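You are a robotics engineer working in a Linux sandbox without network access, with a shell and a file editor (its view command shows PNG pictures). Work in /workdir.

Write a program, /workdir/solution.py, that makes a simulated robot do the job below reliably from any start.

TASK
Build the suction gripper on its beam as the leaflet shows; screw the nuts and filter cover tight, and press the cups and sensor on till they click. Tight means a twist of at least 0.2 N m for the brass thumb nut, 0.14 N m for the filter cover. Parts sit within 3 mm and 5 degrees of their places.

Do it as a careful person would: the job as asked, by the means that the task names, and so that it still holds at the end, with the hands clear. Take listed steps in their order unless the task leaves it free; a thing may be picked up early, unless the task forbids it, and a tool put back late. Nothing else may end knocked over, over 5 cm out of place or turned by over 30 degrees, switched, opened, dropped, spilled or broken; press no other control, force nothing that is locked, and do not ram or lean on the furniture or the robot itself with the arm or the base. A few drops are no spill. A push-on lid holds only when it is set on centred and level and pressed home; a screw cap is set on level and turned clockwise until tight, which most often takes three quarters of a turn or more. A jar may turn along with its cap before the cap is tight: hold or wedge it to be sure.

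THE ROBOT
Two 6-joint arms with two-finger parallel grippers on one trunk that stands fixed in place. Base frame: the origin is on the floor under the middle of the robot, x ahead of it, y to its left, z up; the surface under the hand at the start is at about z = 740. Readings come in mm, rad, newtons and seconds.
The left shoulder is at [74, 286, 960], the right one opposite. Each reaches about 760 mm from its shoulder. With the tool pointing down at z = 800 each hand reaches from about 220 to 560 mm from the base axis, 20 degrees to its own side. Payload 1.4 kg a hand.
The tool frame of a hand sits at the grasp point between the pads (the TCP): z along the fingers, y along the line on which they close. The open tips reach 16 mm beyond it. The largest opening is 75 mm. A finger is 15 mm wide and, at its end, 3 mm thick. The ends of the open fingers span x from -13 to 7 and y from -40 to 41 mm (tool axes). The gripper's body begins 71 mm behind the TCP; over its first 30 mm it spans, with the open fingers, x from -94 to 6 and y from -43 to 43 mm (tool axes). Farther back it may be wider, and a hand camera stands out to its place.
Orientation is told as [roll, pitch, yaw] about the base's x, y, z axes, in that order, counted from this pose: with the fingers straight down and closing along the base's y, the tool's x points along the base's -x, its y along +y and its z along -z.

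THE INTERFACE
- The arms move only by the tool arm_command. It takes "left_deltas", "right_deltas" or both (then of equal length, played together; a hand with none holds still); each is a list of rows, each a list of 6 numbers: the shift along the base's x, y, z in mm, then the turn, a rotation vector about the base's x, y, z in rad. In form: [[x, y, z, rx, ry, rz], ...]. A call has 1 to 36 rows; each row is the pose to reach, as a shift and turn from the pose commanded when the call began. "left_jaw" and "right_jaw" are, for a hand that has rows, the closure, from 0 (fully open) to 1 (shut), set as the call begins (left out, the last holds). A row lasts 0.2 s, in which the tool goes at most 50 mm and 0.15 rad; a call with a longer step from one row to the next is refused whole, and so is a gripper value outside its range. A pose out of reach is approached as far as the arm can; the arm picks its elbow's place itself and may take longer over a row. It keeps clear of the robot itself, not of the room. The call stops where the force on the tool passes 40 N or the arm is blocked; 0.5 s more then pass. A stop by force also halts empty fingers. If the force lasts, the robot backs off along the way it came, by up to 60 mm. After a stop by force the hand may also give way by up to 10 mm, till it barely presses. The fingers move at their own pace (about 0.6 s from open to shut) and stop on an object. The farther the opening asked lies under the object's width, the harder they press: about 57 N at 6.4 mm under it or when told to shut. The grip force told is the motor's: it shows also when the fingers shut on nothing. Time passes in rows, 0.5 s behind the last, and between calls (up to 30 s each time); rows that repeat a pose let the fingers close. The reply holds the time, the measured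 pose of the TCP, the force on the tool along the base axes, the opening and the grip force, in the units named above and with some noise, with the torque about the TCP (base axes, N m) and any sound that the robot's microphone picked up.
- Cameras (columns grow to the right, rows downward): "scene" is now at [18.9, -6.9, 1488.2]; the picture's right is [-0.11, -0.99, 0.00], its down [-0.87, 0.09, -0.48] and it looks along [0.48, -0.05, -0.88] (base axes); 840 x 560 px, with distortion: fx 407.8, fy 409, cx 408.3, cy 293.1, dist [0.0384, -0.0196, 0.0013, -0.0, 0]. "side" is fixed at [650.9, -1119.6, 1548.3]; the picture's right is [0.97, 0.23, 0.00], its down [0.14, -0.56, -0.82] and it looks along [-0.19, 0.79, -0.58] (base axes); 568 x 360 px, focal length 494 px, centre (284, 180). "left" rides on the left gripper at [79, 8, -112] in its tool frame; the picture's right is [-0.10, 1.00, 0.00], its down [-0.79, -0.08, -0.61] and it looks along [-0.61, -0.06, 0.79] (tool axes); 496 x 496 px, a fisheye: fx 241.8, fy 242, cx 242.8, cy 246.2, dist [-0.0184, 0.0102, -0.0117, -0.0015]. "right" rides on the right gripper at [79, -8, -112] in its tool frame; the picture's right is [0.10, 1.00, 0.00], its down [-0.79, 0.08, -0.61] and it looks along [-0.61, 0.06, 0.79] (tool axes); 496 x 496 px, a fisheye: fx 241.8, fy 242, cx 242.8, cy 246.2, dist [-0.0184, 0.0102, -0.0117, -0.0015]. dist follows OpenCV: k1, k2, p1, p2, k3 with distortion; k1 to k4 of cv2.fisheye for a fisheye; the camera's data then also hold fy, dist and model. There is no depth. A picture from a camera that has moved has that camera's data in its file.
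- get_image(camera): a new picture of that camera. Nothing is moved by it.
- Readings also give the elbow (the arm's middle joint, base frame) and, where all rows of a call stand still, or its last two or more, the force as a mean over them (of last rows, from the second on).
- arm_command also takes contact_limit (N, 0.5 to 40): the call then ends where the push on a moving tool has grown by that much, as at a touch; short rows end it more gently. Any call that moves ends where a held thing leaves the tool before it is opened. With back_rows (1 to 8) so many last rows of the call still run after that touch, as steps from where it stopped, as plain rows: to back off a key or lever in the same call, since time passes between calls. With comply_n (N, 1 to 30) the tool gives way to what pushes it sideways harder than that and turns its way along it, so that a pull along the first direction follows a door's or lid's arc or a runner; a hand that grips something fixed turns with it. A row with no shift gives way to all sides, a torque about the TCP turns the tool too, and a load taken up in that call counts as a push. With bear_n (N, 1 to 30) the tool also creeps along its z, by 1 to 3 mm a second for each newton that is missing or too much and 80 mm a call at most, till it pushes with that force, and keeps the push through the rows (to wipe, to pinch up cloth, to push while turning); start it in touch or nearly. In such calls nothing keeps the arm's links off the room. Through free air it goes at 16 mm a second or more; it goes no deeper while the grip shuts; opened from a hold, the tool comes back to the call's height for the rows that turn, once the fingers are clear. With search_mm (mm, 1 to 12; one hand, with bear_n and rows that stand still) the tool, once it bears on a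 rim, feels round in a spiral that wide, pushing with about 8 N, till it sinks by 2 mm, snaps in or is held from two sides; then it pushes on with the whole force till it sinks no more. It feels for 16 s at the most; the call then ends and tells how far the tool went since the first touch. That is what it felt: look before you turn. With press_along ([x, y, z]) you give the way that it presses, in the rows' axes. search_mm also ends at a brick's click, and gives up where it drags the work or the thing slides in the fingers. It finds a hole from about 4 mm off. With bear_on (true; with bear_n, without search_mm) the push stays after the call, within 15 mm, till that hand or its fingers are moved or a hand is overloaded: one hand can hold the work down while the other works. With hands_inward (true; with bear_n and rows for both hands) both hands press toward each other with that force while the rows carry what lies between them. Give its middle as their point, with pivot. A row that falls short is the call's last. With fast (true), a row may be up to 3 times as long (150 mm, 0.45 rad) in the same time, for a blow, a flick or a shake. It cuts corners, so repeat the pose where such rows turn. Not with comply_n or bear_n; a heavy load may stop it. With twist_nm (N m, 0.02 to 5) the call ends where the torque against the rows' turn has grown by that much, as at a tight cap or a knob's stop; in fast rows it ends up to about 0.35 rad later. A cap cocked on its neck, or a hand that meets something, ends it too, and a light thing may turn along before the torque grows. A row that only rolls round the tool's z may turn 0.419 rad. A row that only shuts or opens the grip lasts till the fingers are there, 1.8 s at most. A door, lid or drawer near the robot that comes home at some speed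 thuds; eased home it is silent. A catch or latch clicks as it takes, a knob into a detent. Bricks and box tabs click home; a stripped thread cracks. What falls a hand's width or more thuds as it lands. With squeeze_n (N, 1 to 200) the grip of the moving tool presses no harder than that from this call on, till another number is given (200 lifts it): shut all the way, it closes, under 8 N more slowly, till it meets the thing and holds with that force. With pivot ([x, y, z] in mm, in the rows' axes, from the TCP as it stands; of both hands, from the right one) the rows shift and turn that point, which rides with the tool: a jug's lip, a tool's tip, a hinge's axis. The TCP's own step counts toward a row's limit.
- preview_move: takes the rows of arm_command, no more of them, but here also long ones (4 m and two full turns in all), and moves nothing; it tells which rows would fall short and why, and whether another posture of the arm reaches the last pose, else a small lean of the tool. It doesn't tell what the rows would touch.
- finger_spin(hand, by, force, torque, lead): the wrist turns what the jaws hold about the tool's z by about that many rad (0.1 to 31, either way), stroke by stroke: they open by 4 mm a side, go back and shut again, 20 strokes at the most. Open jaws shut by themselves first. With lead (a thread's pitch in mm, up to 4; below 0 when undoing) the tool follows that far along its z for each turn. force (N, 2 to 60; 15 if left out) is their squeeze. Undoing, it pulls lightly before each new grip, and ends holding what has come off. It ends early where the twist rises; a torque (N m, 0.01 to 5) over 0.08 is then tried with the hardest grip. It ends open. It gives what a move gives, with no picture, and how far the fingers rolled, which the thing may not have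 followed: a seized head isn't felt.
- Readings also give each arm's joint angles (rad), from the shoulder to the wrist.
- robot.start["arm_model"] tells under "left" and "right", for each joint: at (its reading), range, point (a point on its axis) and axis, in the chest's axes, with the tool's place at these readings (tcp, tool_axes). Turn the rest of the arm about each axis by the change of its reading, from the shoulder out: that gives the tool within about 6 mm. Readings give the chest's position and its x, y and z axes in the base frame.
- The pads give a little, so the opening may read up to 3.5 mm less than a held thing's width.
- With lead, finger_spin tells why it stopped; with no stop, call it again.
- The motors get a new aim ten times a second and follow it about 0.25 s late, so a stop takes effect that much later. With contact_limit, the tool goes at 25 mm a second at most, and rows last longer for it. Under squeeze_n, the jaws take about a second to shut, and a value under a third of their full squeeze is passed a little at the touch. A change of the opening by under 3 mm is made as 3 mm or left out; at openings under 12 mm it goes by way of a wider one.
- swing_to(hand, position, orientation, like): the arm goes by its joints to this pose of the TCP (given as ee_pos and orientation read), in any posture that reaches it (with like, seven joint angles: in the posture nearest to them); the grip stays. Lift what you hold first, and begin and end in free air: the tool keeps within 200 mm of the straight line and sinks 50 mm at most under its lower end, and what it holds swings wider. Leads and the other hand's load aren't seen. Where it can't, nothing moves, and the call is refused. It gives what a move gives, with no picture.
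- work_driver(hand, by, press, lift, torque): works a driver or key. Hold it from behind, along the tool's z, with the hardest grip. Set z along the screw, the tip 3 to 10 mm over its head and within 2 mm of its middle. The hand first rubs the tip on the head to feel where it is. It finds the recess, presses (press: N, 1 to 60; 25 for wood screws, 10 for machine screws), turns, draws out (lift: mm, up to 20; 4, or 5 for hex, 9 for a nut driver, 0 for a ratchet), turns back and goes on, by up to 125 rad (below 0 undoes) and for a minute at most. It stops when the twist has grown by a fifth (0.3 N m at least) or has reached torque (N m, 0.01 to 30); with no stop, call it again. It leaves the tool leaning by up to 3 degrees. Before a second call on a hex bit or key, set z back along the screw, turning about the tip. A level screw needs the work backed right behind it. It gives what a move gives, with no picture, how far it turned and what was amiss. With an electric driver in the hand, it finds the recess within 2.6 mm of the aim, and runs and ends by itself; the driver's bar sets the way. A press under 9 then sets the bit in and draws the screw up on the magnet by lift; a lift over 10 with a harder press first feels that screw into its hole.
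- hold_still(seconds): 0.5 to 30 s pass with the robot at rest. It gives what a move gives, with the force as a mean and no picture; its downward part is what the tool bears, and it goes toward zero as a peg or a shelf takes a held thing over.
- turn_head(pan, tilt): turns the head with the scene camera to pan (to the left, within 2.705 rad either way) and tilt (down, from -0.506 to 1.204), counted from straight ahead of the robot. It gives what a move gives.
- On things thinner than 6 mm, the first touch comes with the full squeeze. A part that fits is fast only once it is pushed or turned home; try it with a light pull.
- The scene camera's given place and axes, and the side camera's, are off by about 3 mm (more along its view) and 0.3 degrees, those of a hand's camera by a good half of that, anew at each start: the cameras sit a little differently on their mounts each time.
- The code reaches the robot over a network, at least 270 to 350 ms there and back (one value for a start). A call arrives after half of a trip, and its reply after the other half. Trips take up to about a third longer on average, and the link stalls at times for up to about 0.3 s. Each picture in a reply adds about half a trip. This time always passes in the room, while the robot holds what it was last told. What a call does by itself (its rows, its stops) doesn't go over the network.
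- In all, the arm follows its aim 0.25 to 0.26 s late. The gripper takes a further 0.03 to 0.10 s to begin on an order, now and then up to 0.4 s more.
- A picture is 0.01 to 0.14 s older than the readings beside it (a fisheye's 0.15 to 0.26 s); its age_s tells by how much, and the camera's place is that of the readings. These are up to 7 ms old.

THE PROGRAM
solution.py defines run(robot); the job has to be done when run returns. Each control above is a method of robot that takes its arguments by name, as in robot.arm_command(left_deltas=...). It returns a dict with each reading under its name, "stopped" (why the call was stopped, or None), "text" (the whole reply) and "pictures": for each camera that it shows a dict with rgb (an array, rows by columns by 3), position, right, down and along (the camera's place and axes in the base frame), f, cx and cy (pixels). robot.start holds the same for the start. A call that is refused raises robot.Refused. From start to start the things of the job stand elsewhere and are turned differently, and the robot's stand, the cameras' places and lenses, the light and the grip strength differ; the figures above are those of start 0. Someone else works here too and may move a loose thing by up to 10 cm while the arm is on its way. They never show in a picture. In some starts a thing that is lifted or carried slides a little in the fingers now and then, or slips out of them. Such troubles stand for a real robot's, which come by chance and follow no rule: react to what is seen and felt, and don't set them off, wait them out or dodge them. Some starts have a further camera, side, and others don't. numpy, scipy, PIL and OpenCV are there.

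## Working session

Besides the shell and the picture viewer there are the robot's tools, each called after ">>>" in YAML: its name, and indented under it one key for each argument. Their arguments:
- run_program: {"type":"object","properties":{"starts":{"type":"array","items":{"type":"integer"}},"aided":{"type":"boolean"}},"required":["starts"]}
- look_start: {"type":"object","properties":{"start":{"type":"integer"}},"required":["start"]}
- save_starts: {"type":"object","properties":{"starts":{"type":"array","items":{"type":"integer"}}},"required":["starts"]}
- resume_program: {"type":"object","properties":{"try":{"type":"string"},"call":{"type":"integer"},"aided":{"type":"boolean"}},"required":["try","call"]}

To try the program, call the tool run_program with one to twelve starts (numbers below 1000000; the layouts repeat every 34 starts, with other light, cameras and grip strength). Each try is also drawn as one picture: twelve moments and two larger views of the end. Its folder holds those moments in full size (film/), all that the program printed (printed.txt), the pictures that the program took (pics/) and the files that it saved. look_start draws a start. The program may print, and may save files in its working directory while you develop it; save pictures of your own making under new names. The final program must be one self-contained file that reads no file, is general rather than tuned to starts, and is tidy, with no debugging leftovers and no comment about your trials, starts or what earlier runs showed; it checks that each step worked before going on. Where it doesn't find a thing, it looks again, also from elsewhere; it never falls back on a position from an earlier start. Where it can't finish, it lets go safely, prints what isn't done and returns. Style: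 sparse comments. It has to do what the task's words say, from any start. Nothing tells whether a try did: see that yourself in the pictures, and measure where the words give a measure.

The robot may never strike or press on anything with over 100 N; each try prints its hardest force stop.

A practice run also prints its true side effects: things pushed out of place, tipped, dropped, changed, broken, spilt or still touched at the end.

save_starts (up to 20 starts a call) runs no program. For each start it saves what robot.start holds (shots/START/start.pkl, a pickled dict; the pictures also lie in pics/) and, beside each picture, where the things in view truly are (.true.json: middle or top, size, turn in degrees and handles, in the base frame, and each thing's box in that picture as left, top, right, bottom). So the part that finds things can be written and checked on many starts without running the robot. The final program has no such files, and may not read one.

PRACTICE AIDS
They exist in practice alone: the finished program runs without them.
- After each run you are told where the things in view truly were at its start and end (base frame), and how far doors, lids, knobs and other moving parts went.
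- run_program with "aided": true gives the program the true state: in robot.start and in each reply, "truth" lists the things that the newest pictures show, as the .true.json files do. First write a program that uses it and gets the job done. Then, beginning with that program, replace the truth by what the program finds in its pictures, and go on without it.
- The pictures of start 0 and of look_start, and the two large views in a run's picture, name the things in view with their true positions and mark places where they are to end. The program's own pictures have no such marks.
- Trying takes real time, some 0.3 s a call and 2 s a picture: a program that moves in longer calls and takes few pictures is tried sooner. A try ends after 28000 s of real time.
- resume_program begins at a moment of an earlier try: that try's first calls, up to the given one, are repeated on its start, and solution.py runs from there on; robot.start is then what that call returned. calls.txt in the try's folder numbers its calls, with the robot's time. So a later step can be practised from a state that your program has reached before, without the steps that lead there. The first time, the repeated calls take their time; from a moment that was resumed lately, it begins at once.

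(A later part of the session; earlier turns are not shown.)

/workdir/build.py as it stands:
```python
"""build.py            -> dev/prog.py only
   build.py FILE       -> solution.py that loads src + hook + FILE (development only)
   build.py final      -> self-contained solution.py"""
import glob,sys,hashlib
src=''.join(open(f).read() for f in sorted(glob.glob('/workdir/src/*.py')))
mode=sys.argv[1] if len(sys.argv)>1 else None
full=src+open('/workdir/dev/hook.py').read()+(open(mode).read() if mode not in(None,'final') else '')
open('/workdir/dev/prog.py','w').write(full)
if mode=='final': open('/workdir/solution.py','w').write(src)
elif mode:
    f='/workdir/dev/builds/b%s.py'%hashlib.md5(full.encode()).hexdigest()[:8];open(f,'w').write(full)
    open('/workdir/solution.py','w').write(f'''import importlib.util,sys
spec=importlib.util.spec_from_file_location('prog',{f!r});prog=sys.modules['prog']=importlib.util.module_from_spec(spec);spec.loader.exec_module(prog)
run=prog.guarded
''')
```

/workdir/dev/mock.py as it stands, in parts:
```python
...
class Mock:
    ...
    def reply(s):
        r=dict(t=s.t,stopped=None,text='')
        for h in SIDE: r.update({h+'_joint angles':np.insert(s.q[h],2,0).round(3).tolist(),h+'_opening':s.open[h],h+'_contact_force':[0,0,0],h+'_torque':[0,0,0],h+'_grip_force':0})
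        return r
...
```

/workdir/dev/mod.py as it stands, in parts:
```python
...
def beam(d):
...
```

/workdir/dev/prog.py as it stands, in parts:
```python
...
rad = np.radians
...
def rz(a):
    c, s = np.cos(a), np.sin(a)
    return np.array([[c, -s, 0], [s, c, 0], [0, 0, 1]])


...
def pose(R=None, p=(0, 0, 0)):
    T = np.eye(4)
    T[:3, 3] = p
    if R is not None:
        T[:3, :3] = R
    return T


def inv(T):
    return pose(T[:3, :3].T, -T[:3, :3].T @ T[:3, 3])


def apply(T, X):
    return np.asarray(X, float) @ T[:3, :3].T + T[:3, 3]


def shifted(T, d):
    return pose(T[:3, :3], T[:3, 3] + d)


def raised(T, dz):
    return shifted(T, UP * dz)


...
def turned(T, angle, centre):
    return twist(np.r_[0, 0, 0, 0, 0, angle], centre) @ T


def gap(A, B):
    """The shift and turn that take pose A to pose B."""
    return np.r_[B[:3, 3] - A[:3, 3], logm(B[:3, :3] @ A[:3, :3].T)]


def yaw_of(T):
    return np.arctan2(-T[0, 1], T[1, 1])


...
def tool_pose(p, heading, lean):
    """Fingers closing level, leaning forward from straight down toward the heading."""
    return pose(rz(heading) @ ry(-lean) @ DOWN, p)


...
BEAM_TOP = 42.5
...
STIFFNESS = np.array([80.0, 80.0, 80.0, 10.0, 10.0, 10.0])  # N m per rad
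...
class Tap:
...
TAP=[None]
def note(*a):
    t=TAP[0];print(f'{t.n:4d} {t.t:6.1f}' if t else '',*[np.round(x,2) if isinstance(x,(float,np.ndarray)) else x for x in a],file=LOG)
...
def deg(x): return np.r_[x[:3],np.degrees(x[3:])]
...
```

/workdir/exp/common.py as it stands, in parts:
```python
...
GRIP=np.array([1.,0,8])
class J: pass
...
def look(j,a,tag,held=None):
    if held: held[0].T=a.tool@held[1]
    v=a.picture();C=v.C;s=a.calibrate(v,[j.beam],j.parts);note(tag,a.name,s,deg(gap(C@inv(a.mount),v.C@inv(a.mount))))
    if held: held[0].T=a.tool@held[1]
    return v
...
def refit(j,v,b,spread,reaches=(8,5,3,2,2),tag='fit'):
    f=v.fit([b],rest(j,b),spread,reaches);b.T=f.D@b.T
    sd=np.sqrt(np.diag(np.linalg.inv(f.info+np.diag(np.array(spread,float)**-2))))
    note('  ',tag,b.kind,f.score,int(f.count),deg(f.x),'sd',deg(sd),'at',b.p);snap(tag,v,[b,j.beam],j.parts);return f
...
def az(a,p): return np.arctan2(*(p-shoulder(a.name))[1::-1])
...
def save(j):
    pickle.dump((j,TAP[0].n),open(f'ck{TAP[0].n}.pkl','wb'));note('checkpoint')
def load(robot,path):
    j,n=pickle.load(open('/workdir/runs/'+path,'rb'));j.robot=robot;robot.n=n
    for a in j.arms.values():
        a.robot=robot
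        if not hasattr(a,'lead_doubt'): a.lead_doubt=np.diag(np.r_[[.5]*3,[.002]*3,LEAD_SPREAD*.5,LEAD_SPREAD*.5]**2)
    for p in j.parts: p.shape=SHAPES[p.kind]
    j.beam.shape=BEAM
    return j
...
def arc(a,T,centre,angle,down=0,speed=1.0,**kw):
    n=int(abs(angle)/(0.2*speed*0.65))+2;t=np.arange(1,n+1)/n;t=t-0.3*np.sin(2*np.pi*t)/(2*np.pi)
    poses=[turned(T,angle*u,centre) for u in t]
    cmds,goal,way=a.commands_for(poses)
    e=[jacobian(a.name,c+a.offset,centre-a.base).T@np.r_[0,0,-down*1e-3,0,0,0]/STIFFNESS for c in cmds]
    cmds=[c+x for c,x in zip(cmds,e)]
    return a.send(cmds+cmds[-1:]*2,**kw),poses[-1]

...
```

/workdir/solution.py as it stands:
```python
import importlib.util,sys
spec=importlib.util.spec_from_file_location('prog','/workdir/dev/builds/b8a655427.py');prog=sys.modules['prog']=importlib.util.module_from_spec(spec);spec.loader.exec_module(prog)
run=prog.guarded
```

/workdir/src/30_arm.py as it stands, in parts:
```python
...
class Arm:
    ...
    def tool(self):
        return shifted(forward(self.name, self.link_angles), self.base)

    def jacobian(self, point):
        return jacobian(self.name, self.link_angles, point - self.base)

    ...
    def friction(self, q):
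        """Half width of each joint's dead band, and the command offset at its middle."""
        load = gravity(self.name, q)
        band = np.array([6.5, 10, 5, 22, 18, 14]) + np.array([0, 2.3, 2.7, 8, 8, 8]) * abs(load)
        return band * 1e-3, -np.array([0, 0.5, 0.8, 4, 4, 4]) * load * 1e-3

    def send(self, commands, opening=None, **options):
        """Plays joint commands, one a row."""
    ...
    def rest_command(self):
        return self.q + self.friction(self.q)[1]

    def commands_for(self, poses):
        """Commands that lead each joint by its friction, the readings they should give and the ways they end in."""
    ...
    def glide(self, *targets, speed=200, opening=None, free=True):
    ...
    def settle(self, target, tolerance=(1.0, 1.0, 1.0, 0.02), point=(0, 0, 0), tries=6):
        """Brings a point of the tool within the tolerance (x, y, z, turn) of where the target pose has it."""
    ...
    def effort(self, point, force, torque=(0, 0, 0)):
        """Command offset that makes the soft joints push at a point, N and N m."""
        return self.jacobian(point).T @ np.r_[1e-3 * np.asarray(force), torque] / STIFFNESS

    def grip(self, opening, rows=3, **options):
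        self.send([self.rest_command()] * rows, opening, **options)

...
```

>>> resume_program:
  try: "runs/017_start0"
  call: 100
  aided: true

```text
start 0: the program ran to its end; ended at 316 s after 66 calls; force stops 0; side effects: gr nut2 is still touched; picture: runs/020_start0/film.png
truly, at the start (base frame, mm): blue cross arm middle [405.0, -115.0, 763.0], turned 9.0 degrees; blue cross arm middle [310.0, 76.0, 763.0], turned -177.0 degrees; blue cross arm middle [464.0, 390.0, 763.0], turned -78.0 degrees; blue cross arm middle [340.0, 307.0, 763.0], turned 0.0 degrees; white filter element middle [619.0, -170.0, 751.0], turned -147.0 degrees; brass thumb nut middle [623.0, 378.0, 747.0], turned 13.0 degrees; red suction cup middle [541.0, -432.0, 751.0], turned -36.0 degrees; red suction cup middle [660.0, -262.0, 751.0], turned 101.0 degrees; brass thumb nut middle [556.0, 32.0, 747.0], turned 22.0 degrees; red suction cup middle [293.0, -297.0, 751.0], turned 53.0 degrees; red suction cup middle [359.0, 77.0, 751.0], turned 28.0 degrees; brass thumb nut middle [296.0, 233.0, 747.0], turned 169.0 degrees; red suction cup middle [572.0, -247.0, 751.0], turned 80.0 degrees; red suction cup middle [246.0, -141.0, 751.0], turned -121.0 degrees; brass thumb nut middle [644.0, 333.0, 747.0], turned 169.0 degrees; red suction cup middle [402.0, 167.0, 751.0], turned 134.0 degrees
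truly, at the end (base frame, mm): blue cross arm middle [493.0, -161.0, 798.0], turned -89.0 degrees; blue cross arm middle [310.0, 76.0, 763.0], turned -177.0 degrees; blue cross arm middle [464.0, 390.0, 763.0], turned -78.0 degrees; blue cross arm middle [493.0, 116.0, 798.0], turned -90.0 degrees; white filter element middle [619.0, -170.0, 751.0], turned -147.0 degrees; brass thumb nut middle [623.0, 378.0, 747.0], turned 13.0 degrees; red suction cup middle [541.0, -432.0, 751.0], turned -36.0 degrees; red suction cup middle [660.0, -262.0, 751.0], turned 101.0 degrees; brass thumb nut middle [556.0, 32.0, 747.0], turned 22.0 degrees; red suction cup middle [293.0, -297.0, 751.0], turned 53.0 degrees; red suction cup middle [359.0, 77.0, 751.0], turned 28.0 degrees; brass thumb nut middle [493.0, 116.0, 816.0], turned -137.0 degrees; red suction cup middle [572.0, -247.0, 751.0], turned 80.0 degrees; red suction cup middle [246.0, -141.0, 751.0], turned -121.0 degrees; brass thumb nut middle [644.0, 333.0, 747.0], turned 169.0 degrees; red suction cup middle [402.0, 167.0, 751.0], turned 134.0 degrees
```

```bash
cd /workdir && cat runs/020_start0/log.txt | cut -c1-200 | sed 's/  */ /g' | tail -60
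```

```text
 101 0.0 aim left 0.69 [ 0.3 0.7 0.06 0.14 -0.06 0.02]
 101 0.0 held nut 0.51 66 [-0.09 0.04 -0.14 -0.07 -0.23 -0. ] sd [0.7 0.52 0.67 1.06 1.01 0.01] at [492.95 118.89 808.47]
 103 203.6 == offset (0, 0)
 103 203.6 hover [ 0.81 0.06 14.05] tilt [-0.05 -1.16] F [-0.06 0.41 -1.2 ]
 104 205.6 dip [ 0.66 -0.04 13.59] tilt [-0.06 -1.1 ] F [-1.18 0.34 3.45]
 105 207.5 6N [-0.16 -0.05 12.63] tilt [ 0.03 -0.89] F [-1.07 0.01 4.26]
 106 209.7 up [ 3.39 1.24 21.88] tilt [-0.21 -0.79] F [-0.62 -0.59 -0.5 ]
 110 215.5 == offset (1, 0)
 110 215.5 hover [ 1.41 -0.11 14.07] tilt [-0.25 0.21] F [-0.24 -0.21 -0.4 ]
 111 217.6 dip [ 1.28 0.37 12.94] tilt [-0.2 0.31] F [-3.21 -0.02 2.13]
 112 219.4 6N [ 0.5 0.36 12.33] tilt [-0.15 0.44] F [ 1.39 -0.11 5.37]
 113 221.5 up [ 2.26 -1.19 16.62] tilt [0.06 0.11] F [ 3.19 -0.61 -0.3 ]
 115 224.4 == offset (-1, 0)
 115 224.4 hover [-0.43 0.08 13.97] tilt [0.71 0.68] F [-2.64 -0.68 -1.8 ]
 116 226.4 dip [-0.73 0.17 13.05] tilt [0.78 0.77] F [-0.42 0.05 1.01]
 117 228.3 6N [-2. 0.16 11.75] tilt [0.89 1.06] F [-0.94 0.24 1.36]
 118 230.6 up [-0.49 0.51 13.61] tilt [0.31 0.27] F [ 0.84 -0.95 -0.9 ]
 120 233.4 == offset (2, 0)
 120 233.4 hover [ 2.83 0.01 13.8 ] tilt [-0.11 -0.34] F [-0.72 0.67 -0.9 ]
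 121 235.5 dip [ 2.75 0.01 13.52] tilt [-0.1 -0.31] F [-2.09 0.03 2.51]
 122 237.3 6N [ 2.75 0.01 13.52] tilt [-0.1 -0.31] F [0.23 0.16 4.98]
 123 239.4 up [ 3.61 0.65 19.69] tilt [ 0.13 -0.25] F [-0.02 0.32 -0.2 ]
 126 243.8 == offset (-2, 0)
 126 243.8 hover [-1.38 0.06 15.14] tilt [0.1 1.23] F [-0.63 -0.05 -1.3 ]
 127 245.9 dip [-2.29 0.05 12.39] tilt [0.23 1.54] F [-1.66 0.11 0.59]
 128 247.8 6N [-3.06 0.04 10.1 ] tilt [0.34 1.81] F [-0.13 0.3 0.98]
 129 250.2 up [-1.82 0.29 12.3 ] tilt [0.36 0.43] F [ 1.98 -0.57 -0.8 ]
 133 256.2 == offset (0, 1)
 133 256.2 hover [ 0.34 1.07 15.62] tilt [ 0.33 -0.27] F [-1.29 0.22 -0.1 ]
 134 258.3 dip [-0.91 1.06 12.62] tilt [0.51 0.15] F [-3.65 -0.54 0.81]
 135 260.1 6N [-1.99 1.23 11.09] tilt [0.65 0.36] F [ 0.41 -0.14 1.14]
 136 262.4 up [ 0.83 1.88 15.67] tilt [0.22 0.14] F [ 0.3 -0.2 0.1]
 140 268.2 == offset (0, -1)
 140 268.2 hover [ 0.77 -1.06 13.92] tilt [-0.81 0.74] F [-1.45 -0.18 -0.4 ]
 141 270.3 dip [ 0.47 -1.01 12.98] tilt [-0.76 0.83] F [-3.5 0.2 2.26]
 142 272.2 6N [ 0.47 -1.01 12.98] tilt [-0.76 0.83] F [-0.91 0.21 4.37]
 143 274.4 up [ 0.13 -0.21 13.52] tilt [-0.09 0.49] F [ 2.5 0.51 -0.8 ]
 146 278.8 == offset (0, 2)
 146 278.8 hover [ 0.24 1.87 13.62] tilt [0.48 0.24] F [-3.57 -0.53 -1.5 ]
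 147 280.8 dip [-0. 2.24 12.87] tilt [0.62 0.28] F [-3.5 -0.38 2.18]
 148 282.7 6N [-0.13 2.24 12.77] tilt [0.63 0.3 ] F [1.1 0.11 4.58]
 149 284.8 up [ 0.72 1.56 15.36] tilt [0.12 0.16] F [ 1.6 0.57 -0.3 ]
 151 287.7 == offset (0, -2)
 151 287.7 hover [ 0.75 -1.83 15.41] tilt [-1.08 0.65] F [ 1.77 0.42 -0.1 ]
 152 289.8 dip [ 0.75 -1.83 15.41] tilt [-1.08 0.65] F [0.48 0.1 0.74]
 153 291.6 6N [-2.14 -1.88 13.09] tilt [-0.89 1.13] F [-0.29 0.05 3.1 ]
 154 293.9 up [ 2.82 -1.79 17. ] tilt [-0.24 -0.14] F [2.65 0.14 0.3 ]
 158 299.9 == offset (3, 0)
 158 299.9 hover [ 3.39 -0.02 14.27] tilt [ 0.27 -0.31] F [-0.76 0. -0.1 ]
 159 302.0 dip [ 2.57 -0.02 13.31] tilt [ 0.36 -0.1 ] F [-2.21 0.38 2.38]
 160 303.8 6N [ 2.27 -0.03 12.38] tilt [0.41 0.01] F [-1.93 0.14 3.64]
 161 305.9 up [ 3.72 1.33 17.3 ] tilt [0.16 0.05] F [ 1.37 0.36 -0.3 ]
 163 308.8 == offset (-3, 0)
 163 308.8 hover [-2.15 0.08 15.67] tilt [0.2 1.5] F [ 3.26 -0.25 0.7 ]
 164 310.8 dip [-2.94 0.07 14.07] tilt [0.31 1.76] F [-2.28 -0.19 0.36]
 165 312.7 6N [-3.22 0.07 13.51] tilt [0.34 1.83] F [-0.31 0.41 3.83]
 166 315.3 up [-2.86 0.15 13.82] tilt [-0.23 0.36] F [ 0.78 0.22 -0.7 ]
```

```bash
cd /workdir && cat >> exp/common.py <<'E'
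def wiggle(a,point,depth,force,amp,turns=3,per=8,start=.4):
    band,sag=a.friction(a.q);J=a.jacobian(point);c=a.q+sag
    c1=c.copy();c1[1]+=band[1]+a.lead_trim[0,1]
    c2=c1.copy();c2[1]+=depth/-J[2,1]
    c3=c+a.effort(point,[0,0,-force])
    rows=[c1+(c2-c1)*k/3 for k in(1,2,3)]+[c2+(c3-c2)*k/3 for k in(1,2,3)]
    n=turns*per
    for k in range(n):
        r=amp*(start+(1-start)*k/n);t=2*np.pi*k/per
        rows.append(c3+a.effort(point,[r*np.cos(t),r*np.sin(t),0]))
    return a.send(rows+[c3]*3,fast=True)
E
cat > exp/e8.py <<'E'
exec(open('/workdir/exp/common.py').read())
def run(robot):
    robot=TAP[0]=Tap(robot);j=load(robot,'017_start0/ck100.pkl')
    a=j.arms['left'];b,hold=j.held
    seat=lambda:j.beam.T@pose(None,(0,138,BEAM_TOP+12))
    v=look(j,a,'aim',(b,hold));refit(j,v,b,[1,1,1,.02,.02,1e-4],(4,3,2,2),'held');hold=inv(a.tool)@b.T
    hd=yaw_of(a.tool);R=rz(hd);T0=pose(rz(hd-yaw_of(inv(hold))),seat()[:3,3])@inv(hold)
    def st(tag): note(tag,((a.tool@hold)[:3,3]-seat()[:3,3])@R-[-1.5,.3,0],'tilt',deg(gap(T0,a.tool))[3:5],'F',a.force@R)
    for F,A in((8,3),(8,4.5),(11,4.5),(11,6)):
      for off in((2.5,0),(-2.5,0),(0,2.5),(0,-2.5)):
        T=shifted(T0,R@[off[0]+.4-1.5,off[1]+.3,14.5])
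        a.settle(T,(.5,.5,1,.02),hold[:3,3],tries=5);note('== ',F,A,off);st('hover')
        p=(a.tool@hold)[:3,3]
        wiggle(a,p,2,F,A);st(' wig')
        a.glide(raised(a.tool,T[2,3]+4-a.tool[2,3]),speed=30,free=False)
    v=look(j,a,'aim',(b,hold));refit(j,v,b,[2,2,2,.1,.1,1e-4],(6,4,3,2,2),'held')
E
python3 build.py exp/e8.py
```

```text
(no output)
```

>>> resume_program:
  try: "runs/017_start0"
  call: 100
  aided: true

```text
start 0: the program ran to its end; ended at 448 s after 95 calls; force stops 0; side effects: gr nut2 is still touched; picture: runs/021_start0/film.png
truly, at the start (base frame, mm): blue cross arm middle [405.0, -115.0, 763.0], turned 9.0 degrees; blue cross arm middle [310.0, 76.0, 763.0], turned -177.0 degrees; blue cross arm middle [464.0, 390.0, 763.0], turned -78.0 degrees; blue cross arm middle [340.0, 307.0, 763.0], turned 0.0 degrees; white filter element middle [619.0, -170.0, 751.0], turned -147.0 degrees; brass thumb nut middle [623.0, 378.0, 747.0], turned 13.0 degrees; red suction cup middle [541.0, -432.0, 751.0], turned -36.0 degrees; red suction cup middle [660.0, -262.0, 751.0], turned 101.0 degrees; brass thumb nut middle [556.0, 32.0, 747.0], turned 22.0 degrees; red suction cup middle [293.0, -297.0, 751.0], turned 53.0 degrees; red suction cup middle [359.0, 77.0, 751.0], turned 28.0 degrees; brass thumb nut middle [296.0, 233.0, 747.0], turned 169.0 degrees; red suction cup middle [572.0, -247.0, 751.0], turned 80.0 degrees; red suction cup middle [246.0, -141.0, 751.0], turned -121.0 degrees; brass thumb nut middle [644.0, 333.0, 747.0], turned 169.0 degrees; red suction cup middle [402.0, 167.0, 751.0], turned 134.0 degrees
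truly, at the end (base frame, mm): blue cross arm middle [493.0, -161.0, 798.0], turned -88.0 degrees; blue cross arm middle [310.0, 76.0, 763.0], turned -177.0 degrees; blue cross arm middle [464.0, 390.0, 763.0], turned -78.0 degrees; blue cross arm middle [493.0, 116.0, 798.0], turned -90.0 degrees; white filter element middle [619.0, -170.0, 751.0], turned -147.0 degrees; brass thumb nut middle [623.0, 378.0, 747.0], turned 13.0 degrees; red suction cup middle [541.0, -432.0, 751.0], turned -36.0 degrees; red suction cup middle [660.0, -262.0, 751.0], turned 101.0 degrees; brass thumb nut middle [556.0, 32.0, 747.0], turned 22.0 degrees; red suction cup middle [293.0, -297.0, 751.0], turned 53.0 degrees; red suction cup middle [359.0, 77.0, 751.0], turned 28.0 degrees; brass thumb nut middle [491.0, 113.0, 820.0], turned -133.0 degrees; red suction cup middle [572.0, -247.0, 751.0], turned 80.0 degrees; red suction cup middle [246.0, -141.0, 751.0], turned -121.0 degrees; brass thumb nut middle [644.0, 333.0, 747.0], turned 169.0 degrees; red suction cup middle [402.0, 167.0, 751.0], turned 134.0 degrees
```

```bash
cd /workdir && cat runs/021_start0/log.txt | cut -c1-200 | sed 's/  */ /g' | tail -60
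```

```text
 101 0.0 aim left 0.68 [ 0.3 0.7 0.06 0.14 -0.06 0.01]
 101 0.0 held nut 0.52 66 [ 0.07 0.23 -0.09 -0.14 -0.17 -0. ] sd [0.68 0.53 0.66 1.06 1.02 0.01] at [493.11 119.08 808.52]
 106 207.9 == 8 3 (2.5, 0)
 106 207.9 hover [ 3.16 0.21 14.16] tilt [-0.12 -1.28] F [-1.41 -0.27 -0.4 ]
 107 215.4 wig [ 2.18 0.38 12.74] tilt [ 0.04 -1.04] F [-1.74 0.01 6.75]
 113 224.9 == 8 3 (-2.5, 0)
 113 224.9 hover [-2.79 -0.12 14.85] tilt [0.48 0.39] F [-0.83 0.41 -0.8 ]
 114 232.4 wig [-4.04 0.24 12.52] tilt [0.71 0.67] F [-0.03 0.04 6.43]
 117 237.5 == 8 3 (0, 2.5)
 117 237.5 hover [ 0.43 2.58 14.56] tilt [ 1.17 -0.03] F [ 0.55 0.23 -0.9 ]
 118 245.0 wig [-0.32 2.58 13.28] tilt [1.25 0.14] F [0.67 0.15 7.32]
 124 255.1 == 8 3 (0, -2.5)
 124 255.1 hover [ 0.38 -2.57 16.97] tilt [-0.51 0.09] F [-0.29 0.42 0.7 ]
 125 262.6 wig [-3.59 -2.97 12.96] tilt [-0.3 0.9] F [-1.27 -0.26 5.27]
 128 268.4 == 8 4.5 (2.5, 0)
 128 268.4 hover [ 2.64 -0.15 14.18] tilt [0.33 0.25] F [-0.96 -0.3 -0.4 ]
 129 275.8 wig [ 5.11 -0.03 12.36] tilt [ 0.15 -0.27] F [ 3.34 -0.11 8.42]
 135 285.3 == 8 4.5 (-2.5, 0)
 135 285.3 hover [-1.92 -0.09 13.9 ] tilt [0.82 1.39] F [-0.13 0.81 -1.4 ]
 136 292.8 wig [-1.02 -0.16 6.67] tilt [0.87 1.56] F [-1.94 -0.39 3.45]
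 142 302.3 == 8 4.5 (0, 2.5)
 142 302.3 hover [ 1.69 2.52 14.11] tilt [1.7 1.47] F [-1.39 -0.05 0. ]
 143 309.8 wig [ 5. 2.55 12.74] tilt [1.45 0.86] F [-0.07 0.03 5.92]
 148 317.9 == 8 4.5 (0, -2.5)
 148 317.9 hover [ 0.82 -2.34 15.2 ] tilt [0.66 2.76] F [-0.96 -0.3 -0.6 ]
 149 325.3 wig [4.58 3.81 9.11] tilt [1.83 1.5 ] F [2.24 1.07 4.64]
 155 335.1 == 11 4.5 (2.5, 0)
 155 335.1 hover [ 2.91 0.05 14.08] tilt [0.44 2.31] F [-0.53 0.75 -0.1 ]
 156 342.6 wig [ 1.3 0.39 12.22] tilt [0.68 2.58] F [-0.55 0.54 9.16]
 159 347.9 == 11 4.5 (-2.5, 0)
 159 347.9 hover [-1.6 0.16 13.96] tilt [0.99 3.48] F [ 1.8 0.11 -0.2 ]
 160 355.4 wig [-2.69 0.14 6.29] tilt [1.21 4.03] F [ 0.45 -0.35 8.58]
 163 360.8 == 11 4.5 (0, 2.5)
 163 360.8 hover [ 0.29 2.71 14.25] tilt [1.71 3.27] F [ 3.15 0.25 -0.1 ]
 164 368.2 wig [-0.15 2.33 12.86] tilt [1.67 3.47] F [ 0.47 0.46 10.62]
 170 377.9 == 11 4.5 (0, -2.5)
 170 377.9 hover [ 1.14 -2.34 14.88] tilt [0.42 4.11] F [ 2.32 1.2 -0.2 ]
 171 385.4 wig [-0.07 -1.99 12.53] tilt [0.65 4.38] F [-0.3 -0.13 9.37]
 174 390.6 == 11 6 (2.5, 0)
 174 390.6 hover [ 2.96 0.14 15.43] tilt [0.97 3.54] F [-0.13 0.05 -0.1 ]
 175 398.0 wig [ 5.04 0.17 12.51] tilt [0.81 3.15] F [ 1.81 0.05 10.19]
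 180 406.1 == 11 6 (-2.5, 0)
 180 406.1 hover [-2.17 0.07 13.73] tilt [1.46 4.74] F [ 3.53 -0.14 0.8 ]
 181 413.5 wig [-3.2 0.06 6.23] tilt [1.64 5.2 ] F [-2.04 -0.19 6.74]
 185 420.4 == 11 6 (0, 2.5)
 185 420.4 hover [ 0.21 2.24 15.35] tilt [1.99 4.33] F [ 0.34 -0.29 -0.8 ]
 186 427.8 wig [-2.6 1.65 6.46] tilt [2.15 5.18] F [-0.95 -0.14 7.29]
 192 437.5 == 11 6 (0, -2.5)
 192 437.5 hover [-1.28 -2.66 12.94] tilt [0.79 5.32] F [ 0.01 0.22 -0.5 ]
 193 445.0 wig [-1.41 -2.66 12.19] tilt [0.79 5.32] F [ 1.39 0.34 11.1 ]
 195 447.4 aim left 0.78 [ 0.84 0.12 1.41 -0. -0.16 -0.06]
 195 447.4 held nut 0.51 63 [ 0.16 -0.32 0.21 0.2 -0.46 -0. ] sd [1.2 0.94 1.28 3.2 2.6 0.01] at [489.15 116.56 813.02]
```

```bash
cd /workdir && cat > exp/e9.py <<'E'
exec(open('/workdir/exp/common.py').read())
def run(robot):
    robot=TAP[0]=Tap(robot);j=load(robot,'017_start0/ck100.pkl')
    a=j.arms['left'];b,hold=j.held
    seat=lambda:j.beam.T@pose(None,(0,138,BEAM_TOP+12))
    v=look(j,a,'aim',(b,hold));refit(j,v,b,[1,1,1,.02,.02,1e-4],(4,3,2,2),'held');hold=inv(a.tool)@b.T
    hd=yaw_of(a.tool);R=rz(hd);T0=pose(rz(hd-yaw_of(inv(hold))),seat()[:3,3])@inv(hold)
    def st(tag): note(tag,((a.tool@hold)[:3,3]-seat()[:3,3])@R,'tilt',deg(gap(T0,a.tool))[3:5],'F',a.force@R)
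    for off in(-1.8,-2.8,-.8):
        T=shifted(T0,R@[off+.4,.3,14.5]);a.settle(T,(.3,.3,1,.012),hold[:3,3],tries=6);st('hover')
        wiggle(a,(a.tool@hold)[:3,3],2,9,3,turns=2);st('probe')
        if (a.tool@hold)[2,3]-seat()[2,3]<9: break
        a.glide(raised(a.tool,3),speed=30,free=False)
    a.grip(0,rows=4);st('relaxed')
    j.held=(b,hold);save(j)
    c=seat()[:3,3];h0=az(a,c)
    def G(h,z): return tool_pose(np.r_[c[:2],z],h,rad(15))@pose(None,-GRIP)
    for k in range(12):
        z=apply(a.tool,GRIP)[2];h=yaw_of(a.tool)
        r,T=arc(a,G(h,z),c,h0-rad(60)-h,down=3,twist_nm=.3);note('turned',np.degrees(yaw_of(a.tool)-h),'grip pt',apply(a.tool,GRIP)-c,'F',a.force,a.reply['left_torque'],a.opening)
        stop=r['stopped']
        a.grip(0,rows=2);a.grip(38);b.T=raised(seat(),b.p[2]-c[2] if k else 7.5)
        v=look(j,a,'open');refit(j,v,b,[.3,.3,3,.002,.002,1e-4],(5,3,2,2),'nut');note('nut height',b.p-c)
        if stop: break
        z=b.p[2]+10;h=yaw_of(a.tool)
        r,T=arc(a,G(h,z),c,h0+rad(60)-h);a.grip(0,rows=5);note('regrip',apply(a.tool,GRIP)-c,a.opening)
        if a.opening<20: break
    save(j)
E
python3 build.py exp/e9.py
```

```text
(no output)
```

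>>> resume_program:
  try: "runs/017_start0"
  call: 100
  aided: true

```text
start 0: the program ran to its end; ended at 440 s after 91 calls; force stops 0; side effects: gr nut2 is still touched; picture: runs/022_start0/film.png
truly, at the start (base frame, mm): blue cross arm middle [405.0, -115.0, 763.0], turned 9.0 degrees; blue cross arm middle [310.0, 76.0, 763.0], turned -177.0 degrees; blue cross arm middle [464.0, 390.0, 763.0], turned -78.0 degrees; blue cross arm middle [340.0, 307.0, 763.0], turned 0.0 degrees; white filter element middle [619.0, -170.0, 751.0], turned -147.0 degrees; brass thumb nut middle [623.0, 378.0, 747.0], turned 13.0 degrees; red suction cup middle [541.0, -432.0, 751.0], turned -36.0 degrees; red suction cup middle [660.0, -262.0, 751.0], turned 101.0 degrees; brass thumb nut middle [556.0, 32.0, 747.0], turned 22.0 degrees; red suction cup middle [293.0, -297.0, 751.0], turned 53.0 degrees; red suction cup middle [359.0, 77.0, 751.0], turned 28.0 degrees; brass thumb nut middle [296.0, 233.0, 747.0], turned 169.0 degrees; red suction cup middle [572.0, -247.0, 751.0], turned 80.0 degrees; red suction cup middle [246.0, -141.0, 751.0], turned -121.0 degrees; brass thumb nut middle [644.0, 333.0, 747.0], turned 169.0 degrees; red suction cup middle [402.0, 167.0, 751.0], turned 134.0 degrees
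truly, at the end (base frame, mm): blue cross arm middle [493.0, -161.0, 798.0], turned -89.0 degrees; blue cross arm middle [310.0, 76.0, 763.0], turned -177.0 degrees; blue cross arm middle [464.0, 390.0, 763.0], turned -78.0 degrees; blue cross arm middle [493.0, 115.0, 798.0], turned -88.0 degrees; white filter element middle [619.0, -170.0, 751.0], turned -147.0 degrees; brass thumb nut middle [623.0, 378.0, 747.0], turned 13.0 degrees; red suction cup middle [541.0, -432.0, 751.0], turned -36.0 degrees; red suction cup middle [660.0, -262.0, 751.0], turned 101.0 degrees; brass thumb nut middle [556.0, 32.0, 747.0], turned 22.0 degrees; red suction cup middle [293.0, -297.0, 751.0], turned 53.0 degrees; red suction cup middle [359.0, 77.0, 751.0], turned 28.0 degrees; brass thumb nut middle [493.0, 116.0, 805.0], turned -79.0 degrees; red suction cup middle [572.0, -247.0, 751.0], turned 80.0 degrees; red suction cup middle [246.0, -141.0, 751.0], turned -121.0 degrees; brass thumb nut middle [644.0, 333.0, 747.0], turned 169.0 degrees; red suction cup middle [402.0, 167.0, 751.0], turned 134.0 degrees
```

```bash
cd /workdir && cat runs/022_start0/log.txt | cut -c1-200 | sed 's/  */ /g' | grep -v "open left\| nut nut" | tail -60
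```

```text
 101 0.0 aim left 0.68 [ 0.3 0.7 0.06 0.14 -0.06 0.01]
 101 0.0 held nut 0.52 66 [ 0.07 0.23 -0.09 -0.14 -0.17 -0. ] sd [0.68 0.53 0.66 1.06 1.02 0.01] at [493.11 119.08 808.52]
 106 207.9 hover [-1.25 0.26 14.08] tilt [ 0.06 -0.66] F [-1.24 -0.41 0.1 ]
 107 213.8 probe [-1.7 0.26 12.71] tilt [ 0.13 -0.5 ] F [-0.59 0.15 8.46]
 110 218.8 hover [-2.36 0.25 15.11] tilt [ 0.28 -0.14] F [ 2.35 0.34 -0.4 ]
 111 224.6 probe [-3.98 0.14 13.19] tilt [0.41 0.24] F [-0.62 0.17 7.75]
 116 232.6 hover [-0.22 0.27 14.48] tilt [ 0.14 -0.47] F [-0.05 -0.13 -1.1 ]
 117 238.4 probe [-1.79 0.36 12.24] tilt [ 0.33 -0.09] F [0.65 0.13 8.35]
 119 242.1 relaxed [ 1.38 0.38 17.09] tilt [ 0.17 -0.48] F [ 1.44 0. -0.49]
 119 242.1 checkpoint
 120 245.4 turned -60.1 grip pt [-0.81 1.74 21.16] F [-4.21 0.7 -0.37] [0.07, -0.07, 0.03] 24.0
 123 248.1 nut height [0.07 0.01 5.56]
 125 256.2 regrip [ 0.09 -0.53 20.63] 24.5
 126 261.8 turned -119.69 grip pt [ 0.52 1.38 20.15] F [-5.96 1.42 1.82] [0.0, -0.18, 0.08] 24.5
 129 264.5 nut height [0.07 0. 6.39]
 131 272.6 regrip [ 1.39 -0.33 20.53] 23.6
 132 278.3 turned -119.75 grip pt [ 1.12 -0.07 20.99] F [-5.52 0.51 1.88] [0.02, -0.13, 0.04] 23.6
 135 281.0 nut height [0.02 0.01 5.48]
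 137 289.1 regrip [ 0.48 -0.25 19.69] 24.0
 138 294.7 turned -119.47 grip pt [ 0.9 0.48 20.01] F [-6.28 1.45 1.64] [0.02, -0.23, 0.07] 24.0
 141 297.4 nut height [0.07 0.02 5.08]
 143 305.5 regrip [ 0.96 0.06 18.77] 24.5
 144 311.6 turned -119.85 grip pt [ 0.91 0.18 19.15] F [-5.96 0.89 2.21] [0.07, -0.19, 0.1] 24.5
 147 314.3 nut height [0.08 0.01 4.89]
 149 322.4 regrip [ 0.45 -0.31 18.1 ] 23.6
 150 328.0 turned -119.75 grip pt [ 0.85 0.08 18.54] F [-5.96 1.03 1.96] [0.03, -0.23, 0.07] 23.6
 153 330.7 nut height [0.04 0.01 4.07]
 155 338.8 regrip [ 1.31 0.45 17.92] 24.0
 156 345.3 turned -119.81 grip pt [ 1.23 -0.01 18.19] F [-5.63 0.5 1.79] [0.05, -0.05, 0.08] 24.0
 159 348.0 nut height [0.04 0.01 3.83]
 161 356.1 regrip [ 0.61 0.25 17.71] 24.3
 162 361.7 turned -119.55 grip pt [ 1.35 0.32 18.85] F [-5.98 1.07 2.42] [0.06, -0.2, 0.12] 24.5
 165 364.4 nut height [0.06 0. 4.12]
 167 372.5 regrip [ 0.78 0.27 18.35] 23.6
 168 378.9 turned -119.64 grip pt [ 0.9 -1.05 19.42] F [-6.11 1.26 1.64] [-0.04, -0.19, 0.08] 23.6
 171 381.6 nut height [0.11 0.02 3.52]
 173 389.7 regrip [ 0.68 -0.21 17.26] 24.0
 174 395.8 turned -119.66 grip pt [ 1.05 1.13 17.12] F [-5.05 0.81 2.11] [0.09, -0.17, 0.06] 24.0
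 177 398.5 nut height [0.09 0.01 3.02]
 179 406.5 regrip [-0.59 -0.64 16.44] 24.5
 180 412.2 turned -119.54 grip pt [ 0.7 1.9 16.57] F [-6.18 1.67 2.13] [-0.09, -0.19, 0.07] 24.3
 183 414.9 nut height [0.05 0.01 2.74]
 185 422.9 regrip [ 0.77 0.82 16.64] 23.6
 186 429.4 turned -119.7 grip pt [ 0.86 0.24 17.38] F [-4.91 0.47 2.36] [0.02, -0.17, 0.08] 23.6
 189 432.1 nut height [0.06 0.01 2.39]
 191 440.2 regrip [-0.03 -0.35 15.62] 24.0
 191 440.2 checkpoint
```

```bash
cd /workdir && cat >> exp/common.py <<'E'
def twirl(a,T,point,depth,force,angles,step=.1):
    """j2 dip, then turn about the vertical through the point while pressing"""
    band,sag=a.friction(a.q);J=a.jacobian(point);c=a.q+sag
    c1=c.copy();c1[1]+=band[1]+a.lead_trim[0,1]
    c2=c1.copy();c2[1]+=depth/-J[2,1]
    rows=[c1+(c2-c1)*k/3 for k in(1,2,3,3)]
    A=np.r_[0,angles];path=np.concatenate([np.linspace(u,v,int(abs(v-u)/step)+2)[1:] for u,v in zip(A,A[1:])])
    cmds,goal,way=a.commands_for([turned(T,x,point) for x in path])
    cmds=[c+jacobian(a.name,c+a.offset,point-a.base).T@np.r_[0,0,-force*1e-3,0,0,0]/STIFFNESS for c in cmds]
    return a.send(rows+cmds+cmds[-1:],fast=True)
E
cat > exp/e10.py <<'E'
exec(open('/workdir/exp/common.py').read())
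def run(robot):
    robot=TAP[0]=Tap(robot);j=load(robot,'017_start0/ck100.pkl')
    a=j.arms['left'];b,hold=j.held
    seat=lambda:j.beam.T@pose(None,(0,138,BEAM_TOP+12))
    v=look(j,a,'aim',(b,hold));refit(j,v,b,[1,1,1,.02,.02,1e-4],(4,3,2,2),'held');hold=inv(a.tool)@b.T
    hd=yaw_of(a.tool);R=rz(hd);T0=pose(rz(hd-yaw_of(inv(hold))),seat()[:3,3])@inv(hold)
    def st(tag): note(tag,((a.tool@hold)[:3,3]-seat()[:3,3])@R,'tilt',np.degrees((a.tool@hold)[:2,2]),'F',a.force@R)
    for F in(3,5):
      for off in((-2.5,.4),(-1.5,.4),(-.5,.4),(.5,.4),(-3.5,.4),(-4.5,.4),(-2.5,1.6),(-2.5,-.8),(-2.5,2.6),(-2.5,-1.8)):
        T=shifted(T0,R@[off[0]+.4,off[1],14.7]);a.glide(raised(T,1),speed=60)
        a.settle(T,(.3,.3,.8,.02),hold[:3,3],tries=5);note('== ',F,off);st('hover')
        twirl(a,shifted(T0,R@[off[0],off[1],13]),(a.tool@hold)[:3,3],2,F,[.3,0,.35,.15]);st(' twirl')
        a.glide(raised(a.tool,T[2,3]+6-a.tool[2,3]),speed=30,free=False)
    v=look(j,a,'aim',(b,hold));refit(j,v,b,[2,2,2,.1,.1,1e-4],(6,4,3,2,2),'held')
E
python3 build.py exp/e10.py
```

```text
(no output)
```

>>> resume_program:
  try: "runs/017_start0"
  call: 100
  aided: true

```text
start 0: the program ran to its end; ended at 486 s after 130 calls; force stops 0; side effects: gr nut2 is still touched; picture: runs/023_start0/film.png
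truly, at the start (base frame, mm): blue cross arm middle [405.0, -115.0, 763.0], turned 9.0 degrees; blue cross arm middle [310.0, 76.0, 763.0], turned -177.0 degrees; blue cross arm middle [464.0, 390.0, 763.0], turned -78.0 degrees; blue cross arm middle [340.0, 307.0, 763.0], turned 0.0 degrees; white filter element middle [619.0, -170.0, 751.0], turned -147.0 degrees; brass thumb nut middle [623.0, 378.0, 747.0], turned 13.0 degrees; red suction cup middle [541.0, -432.0, 751.0], turned -36.0 degrees; red suction cup middle [660.0, -262.0, 751.0], turned 101.0 degrees; brass thumb nut middle [556.0, 32.0, 747.0], turned 22.0 degrees; red suction cup middle [293.0, -297.0, 751.0], turned 53.0 degrees; red suction cup middle [359.0, 77.0, 751.0], turned 28.0 degrees; brass thumb nut middle [296.0, 233.0, 747.0], turned 169.0 degrees; red suction cup middle [572.0, -247.0, 751.0], turned 80.0 degrees; red suction cup middle [246.0, -141.0, 751.0], turned -121.0 degrees; brass thumb nut middle [644.0, 333.0, 747.0], turned 169.0 degrees; red suction cup middle [402.0, 167.0, 751.0], turned 134.0 degrees
truly, at the end (base frame, mm): blue cross arm middle [493.0, -160.0, 798.0], turned -88.0 degrees; blue cross arm middle [310.0, 76.0, 763.0], turned -177.0 degrees; blue cross arm middle [464.0, 390.0, 763.0], turned -78.0 degrees; blue cross arm middle [492.0, 117.0, 798.0], turned -90.0 degrees; white filter element middle [619.0, -170.0, 751.0], turned -147.0 degrees; brass thumb nut middle [623.0, 378.0, 747.0], turned 13.0 degrees; red suction cup middle [541.0, -432.0, 751.0], turned -36.0 degrees; red suction cup middle [660.0, -262.0, 751.0], turned 101.0 degrees; brass thumb nut middle [556.0, 32.0, 747.0], turned 22.0 degrees; red suction cup middle [293.0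, -297.0, 751.0], turned 53.0 degrees; red suction cup middle [359.0, 77.0, 751.0], turned 28.0 degrees; brass thumb nut middle [494.0, 111.0, 825.0], turned -126.0 degrees; red suction cup middle [572.0, -247.0, 751.0], turned 80.0 degrees; red suction cup middle [246.0, -141.0, 751.0], turned -121.0 degrees; brass thumb nut middle [644.0, 333.0, 747.0], turned 169.0 degrees; red suction cup middle [402.0, 167.0, 751.0], turned 134.0 degrees
```

```bash
cd /workdir && cat runs/023_start0/log.txt | cut -c12-200 | sed 's/  */ /g' | tail -62 | paste - - - | cut -c1-220
```

```text
 == 3 (-2.5, 0.4)	 hover [-2.41 0.43 14.48] tilt [0.11 0.41] F [-0.02 0.32 -0.7 ]	 twirl [-3.02 0.4 9.27] tilt [0.14 0.08] F [2.97 0.17 1.4 ]
 == 3 (-1.5, 0.4)	 hover [ 0.47 0.41 15.34] tilt [-0.17 0.32] F [-0.91 -0.17 -1.6 ]	 twirl [-2.56 -0.42 8.19] tilt [ 0.54 -0.13] F [ 2.5 0.51 -0.6 ]
 == 3 (-0.5, 0.4)	 hover [-0.29 0.35 14.15] tilt [-0.02 -0.03] F [-1.6 0.19 -0.2 ]	 twirl [-2.9 -0.35 8.31] tilt [0.55 0.22] F [ 2.94 -1.04 -0.3 ]
 == 3 (0.5, 0.4)	 hover [-2.79 0.66 8.03] tilt [ 0.63 -0.35] F [-0.87 -1.02 -4.9 ]	 twirl [-2.11 -1.88 8.86] tilt [0.77 0.32] F [ 3.19 0.15 -0.9 ]
 == 3 (-3.5, 0.4)	 hover [-3.95 0.3 13.76] tilt [ 0.39 -0.13] F [-1.55 -0.44 -0.3 ]	 twirl [-4.55 -0.13 12.37] tilt [-0.03 0.38] F [ 4.33 -0.99 3.1 ]
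 == 3 (-4.5, 0.4)	 hover [-3.46 0.37 14.06] tilt [0.07 0.29] F [-2.18 -0.49 0.2 ]	 twirl [-3.93 0.23 7.03] tilt [-0.33 0.32] F [ 4.7 0.69 -1.1 ]
 == 3 (-2.5, 1.6)	 hover [-2.08 1.9 14.22] tilt [ 0.25 -0.36] F [-1.38 -0.58 0.1 ]	 twirl [-3.05 -0.29 7.45] tilt [0.33 0.44] F [ 5.25 -0.6 1.5 ]
 == 3 (-2.5, -0.8)	 hover [-2.22 -1.06 14.64] tilt [-0.04 0.11] F [-0.36 -0.69 0. ]	 twirl [-2.52 -1.9 13.63] tilt [-0. 0.26] F [3.19 0.15 4.6 ]
 == 3 (-2.5, 2.6)	 hover [-1.9 2.42 13.88] tilt [-0.24 0.22] F [-0.94 0.69 0. ]	 twirl [-1.36 1.43 13.65] tilt [-0.07 0.36] F [3.43 1.12 4.8 ]
 == 3 (-2.5, -1.8)	 hover [-1.76 -1.81 14.8 ] tilt [-0.07 0.36] F [-1.13 -0.15 -1.3 ]	 twirl [-1.75 -3.32 13.59] tilt [-0.06 0.29] F [3.52 0.4 2.6 ]
 == 5 (-2.5, 0.4)	 hover [-2.35 0.21 14.84] tilt [0.42 0.19] F [-0.67 0.8 -0.4 ]	 twirl [-3.38 0.55 8.19] tilt [ 0.37 -0.07] F [4.76 0.82 2.3 ]
 == 5 (-1.5, 0.4)	 hover [-0.89 0.35 14.44] tilt [0.07 0.24] F [ 0.19 -0.46 -0.9 ]	 twirl [-1.15 -1.4 13.68] tilt [0.1 0.37] F [ 2.95 -0.05 5.3 ]
 == 5 (-0.5, 0.4)	 hover [-0.1 0.4 15.11] tilt [ 0.06 -0.09] F [-0.39 0.16 -0.7 ]	 twirl [-1.54 -1.29 12.56] tilt [0.2 0.36] F [ 2.9 -0.95 5. ]
 == 5 (0.5, 0.4)	 hover [ 0.64 0.42 13.79] tilt [ 0.59 -0.25] F [-0.17 0.15 0.9 ]	 twirl [-1.46 -0.28 11.86] tilt [ 0.45 -0.08] F [3.95 0.15 3.3 ]
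 == 5 (-3.5, 0.4)	 hover [-3.33 0.31 13.75] tilt [ 0.08 -0.01] F [-0.55 0.53 -0.8 ]	 twirl [-3.19 -0.3 7.64] tilt [0.16 0.04] F [3.27 0.73 1.7 ]
 == 5 (-4.5, 0.4)	 hover [-2.69 1.02 8.75] tilt [ 0.04 -0.23] F [-1.87 0.84 -5.2 ]	 twirl [-3.71 -0.8 6.63] tilt [0.09 0.24] F [ 5.53 -0.49 1.5 ]
 == 5 (-2.5, 1.6)	 hover [-3.06 1.57 15.25] tilt [ 0.3 -0.04] F [-0.57 -0.46 0. ]	 twirl [-4.34 0.25 12.2 ] tilt [0.48 0.2 ] F [3.76 0.61 7. ]
 == 5 (-2.5, -0.8)	 hover [-2.14 -0.53 14.94] tilt [-0. -0.08] F [ 0.48 1.18 -0.8 ]	 twirl [-3.21 -0.42 7.64] tilt [ 0.05 -0.24] F [5.47 0.68 3.3 ]
 == 5 (-2.5, 2.6)	 hover [-2.46 2.69 13.99] tilt [-0.02 -0.28] F [-0.59 -0.14 0.1 ]	 twirl [-2.59 4.05 13.25] tilt [0.06 0.07] F [3.95 0.15 5.5 ]
 == 5 (-2.5, -1.8)	 hover [-1.75 -1.76 15.44] tilt [0.03 0.15] F [-1.56 0.1 -0.8 ]	 twirl [-1.76 -3.59 14.06] tilt [0.14 0.29] F [ 4.16 -0.09 5.3 ]
 aim left 0.75 [ 0.79 0.9 1.22 0.18 -0.18 -0.09]	 held nut 0.61 66 [-0.12 -0.34 -0.32 0.81 3.03 -0. ] sd [1.35 0.89 1.15 3.36 2.28 0.01] at [492.62 114.25 818.23]	
```

```bash
cd /workdir && cat >> exp/common.py <<'E'
def stroke(a,T,centre,angle,opening,wait,down=0,step=.13,**kw):
    n=int(abs(angle)/step)+2;t=np.arange(1,n+1)/n;t=t-0.2*np.sin(2*np.pi*t)/(2*np.pi)
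    cmds,goal,way=a.commands_for([turned(T,angle*u,centre) for u in t])
    cmds=[c+jacobian(a.name,c+a.offset,centre-a.base).T@np.r_[0,0,-down*1e-3,0,0,0]/STIFFNESS for c in cmds]
    return a.send([a.rest_command()]*wait+cmds+cmds[-1:]+[goal+a.friction(goal)[1]],opening,fast=True,**kw)
E
cat > exp/e11.py <<'E'
exec(open('/workdir/exp/common.py').read())
def run(robot):
    robot=TAP[0]=Tap(robot);j=load(robot,'022_start0/ck191.pkl')
    a=j.arms['left'];b,hold=j.held
    seat=lambda:j.beam.T@pose(None,(0,138,BEAM_TOP+12))
    c=seat()[:3,3];h0=az(a,c)
    def G(h,z): return tool_pose(np.r_[c[:2],z],h,rad(15))@pose(None,-GRIP)
    z=c[2]+13
    for k in range(14):
        h=yaw_of(a.tool)
        r=stroke(a,G(h,z),c,h0-rad(60)-h,0,5,squeeze_n=20,twist_nm=.15);note('turned',np.degrees(yaw_of(a.tool)-h),'grip pt',apply(a.tool,GRIP)-c,'F',a.force,a.reply['left_torque'],a.opening,a.reply['left_grip_force'])
        stop=r['stopped'];h=yaw_of(a.tool)
        if stop and k>3: break
        z-=.3
        stroke(a,G(h,z),c,h0+rad(60)-h,38,3);note('back',apply(a.tool,GRIP)-c,a.opening)
    a.grip(38);v=look(j,a,'open');b.T=seat();refit(j,v,b,[.3,.3,3,.002,.002,1e-4],(5,3,2,2),'nut');note('nut height',b.p-c)
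    h=yaw_of(a.tool);stroke(a,G(h,z),c,h0+rad(30)-h,38,1)
    save(j)
    a.grip(0,rows=6,squeeze_n=200);T0=a.tool
    for ang in list(range(3,25,3))+[30,36,45]:
        cmds,goal,way=a.commands_for([turned(T0,-rad(ang),c)])
        r=a.send(cmds*4);note(ang,'turned',np.degrees(yaw_of(a.tool)-yaw_of(T0)),'F',a.force,r['left_torque'],'about nut',(np.array(r['left_torque'])+np.cross(a.tool[:3,3]-c,a.force)*1e-3)[2],a.opening)
        if r['stopped']: break
    a.grip(0);a.grip(38)
E
python3 build.py exp/e11.py
```

```text
(no output)
```

>>> resume_program:
  try: "runs/022_start0"
  call: 191
  aided: true

```text
start 0: the program ran to its end; ended at 562 s after 32 calls; force stops 0; side effects: none; picture: runs/024_start0/film.png
truly, at the start (base frame, mm): blue cross arm middle [405.0, -115.0, 763.0], turned 9.0 degrees; blue cross arm middle [310.0, 76.0, 763.0], turned -177.0 degrees; blue cross arm middle [464.0, 390.0, 763.0], turned -78.0 degrees; blue cross arm middle [340.0, 307.0, 763.0], turned 0.0 degrees; white filter element middle [619.0, -170.0, 751.0], turned -147.0 degrees; brass thumb nut middle [623.0, 378.0, 747.0], turned 13.0 degrees; red suction cup middle [541.0, -432.0, 751.0], turned -36.0 degrees; red suction cup middle [660.0, -262.0, 751.0], turned 101.0 degrees; brass thumb nut middle [556.0, 32.0, 747.0], turned 22.0 degrees; red suction cup middle [293.0, -297.0, 751.0], turned 53.0 degrees; red suction cup middle [359.0, 77.0, 751.0], turned 28.0 degrees; brass thumb nut middle [296.0, 233.0, 747.0], turned 169.0 degrees; red suction cup middle [572.0, -247.0, 751.0], turned 80.0 degrees; red suction cup middle [246.0, -141.0, 751.0], turned -121.0 degrees; brass thumb nut middle [644.0, 333.0, 747.0], turned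 169.0 degrees; red suction cup middle [402.0, 167.0, 751.0], turned 134.0 degrees
truly, at the end (base frame, mm): blue cross arm middle [492.0, -161.0, 798.0], turned -89.0 degrees; blue cross arm middle [310.0, 76.0, 763.0], turned -177.0 degrees; blue cross arm middle [464.0, 390.0, 763.0], turned -78.0 degrees; blue cross arm middle [494.0, 115.0, 798.0], turned -89.0 degrees; white filter element middle [619.0, -170.0, 751.0], turned -147.0 degrees; brass thumb nut middle [623.0, 378.0, 747.0], turned 13.0 degrees; red suction cup middle [541.0, -432.0, 751.0], turned -36.0 degrees; red suction cup middle [660.0, -262.0, 751.0], turned 101.0 degrees; brass thumb nut middle [556.0, 32.0, 747.0], turned 22.0 degrees; red suction cup middle [293.0, -297.0, 751.0], turned 53.0 degrees; red suction cup middle [359.0, 77.0, 751.0], turned 28.0 degrees; brass thumb nut middle [494.0, 116.0, 803.0], turned 118.0 degrees; red suction cup middle [572.0, -247.0, 751.0], turned 80.0 degrees; red suction cup middle [246.0, -141.0, 751.0], turned -121.0 degrees; brass thumb nut middle [644.0, 333.0, 747.0], turned 169.0 degrees; red suction cup middle [402.0, 167.0, 751.0], turned 134.0 degrees
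```

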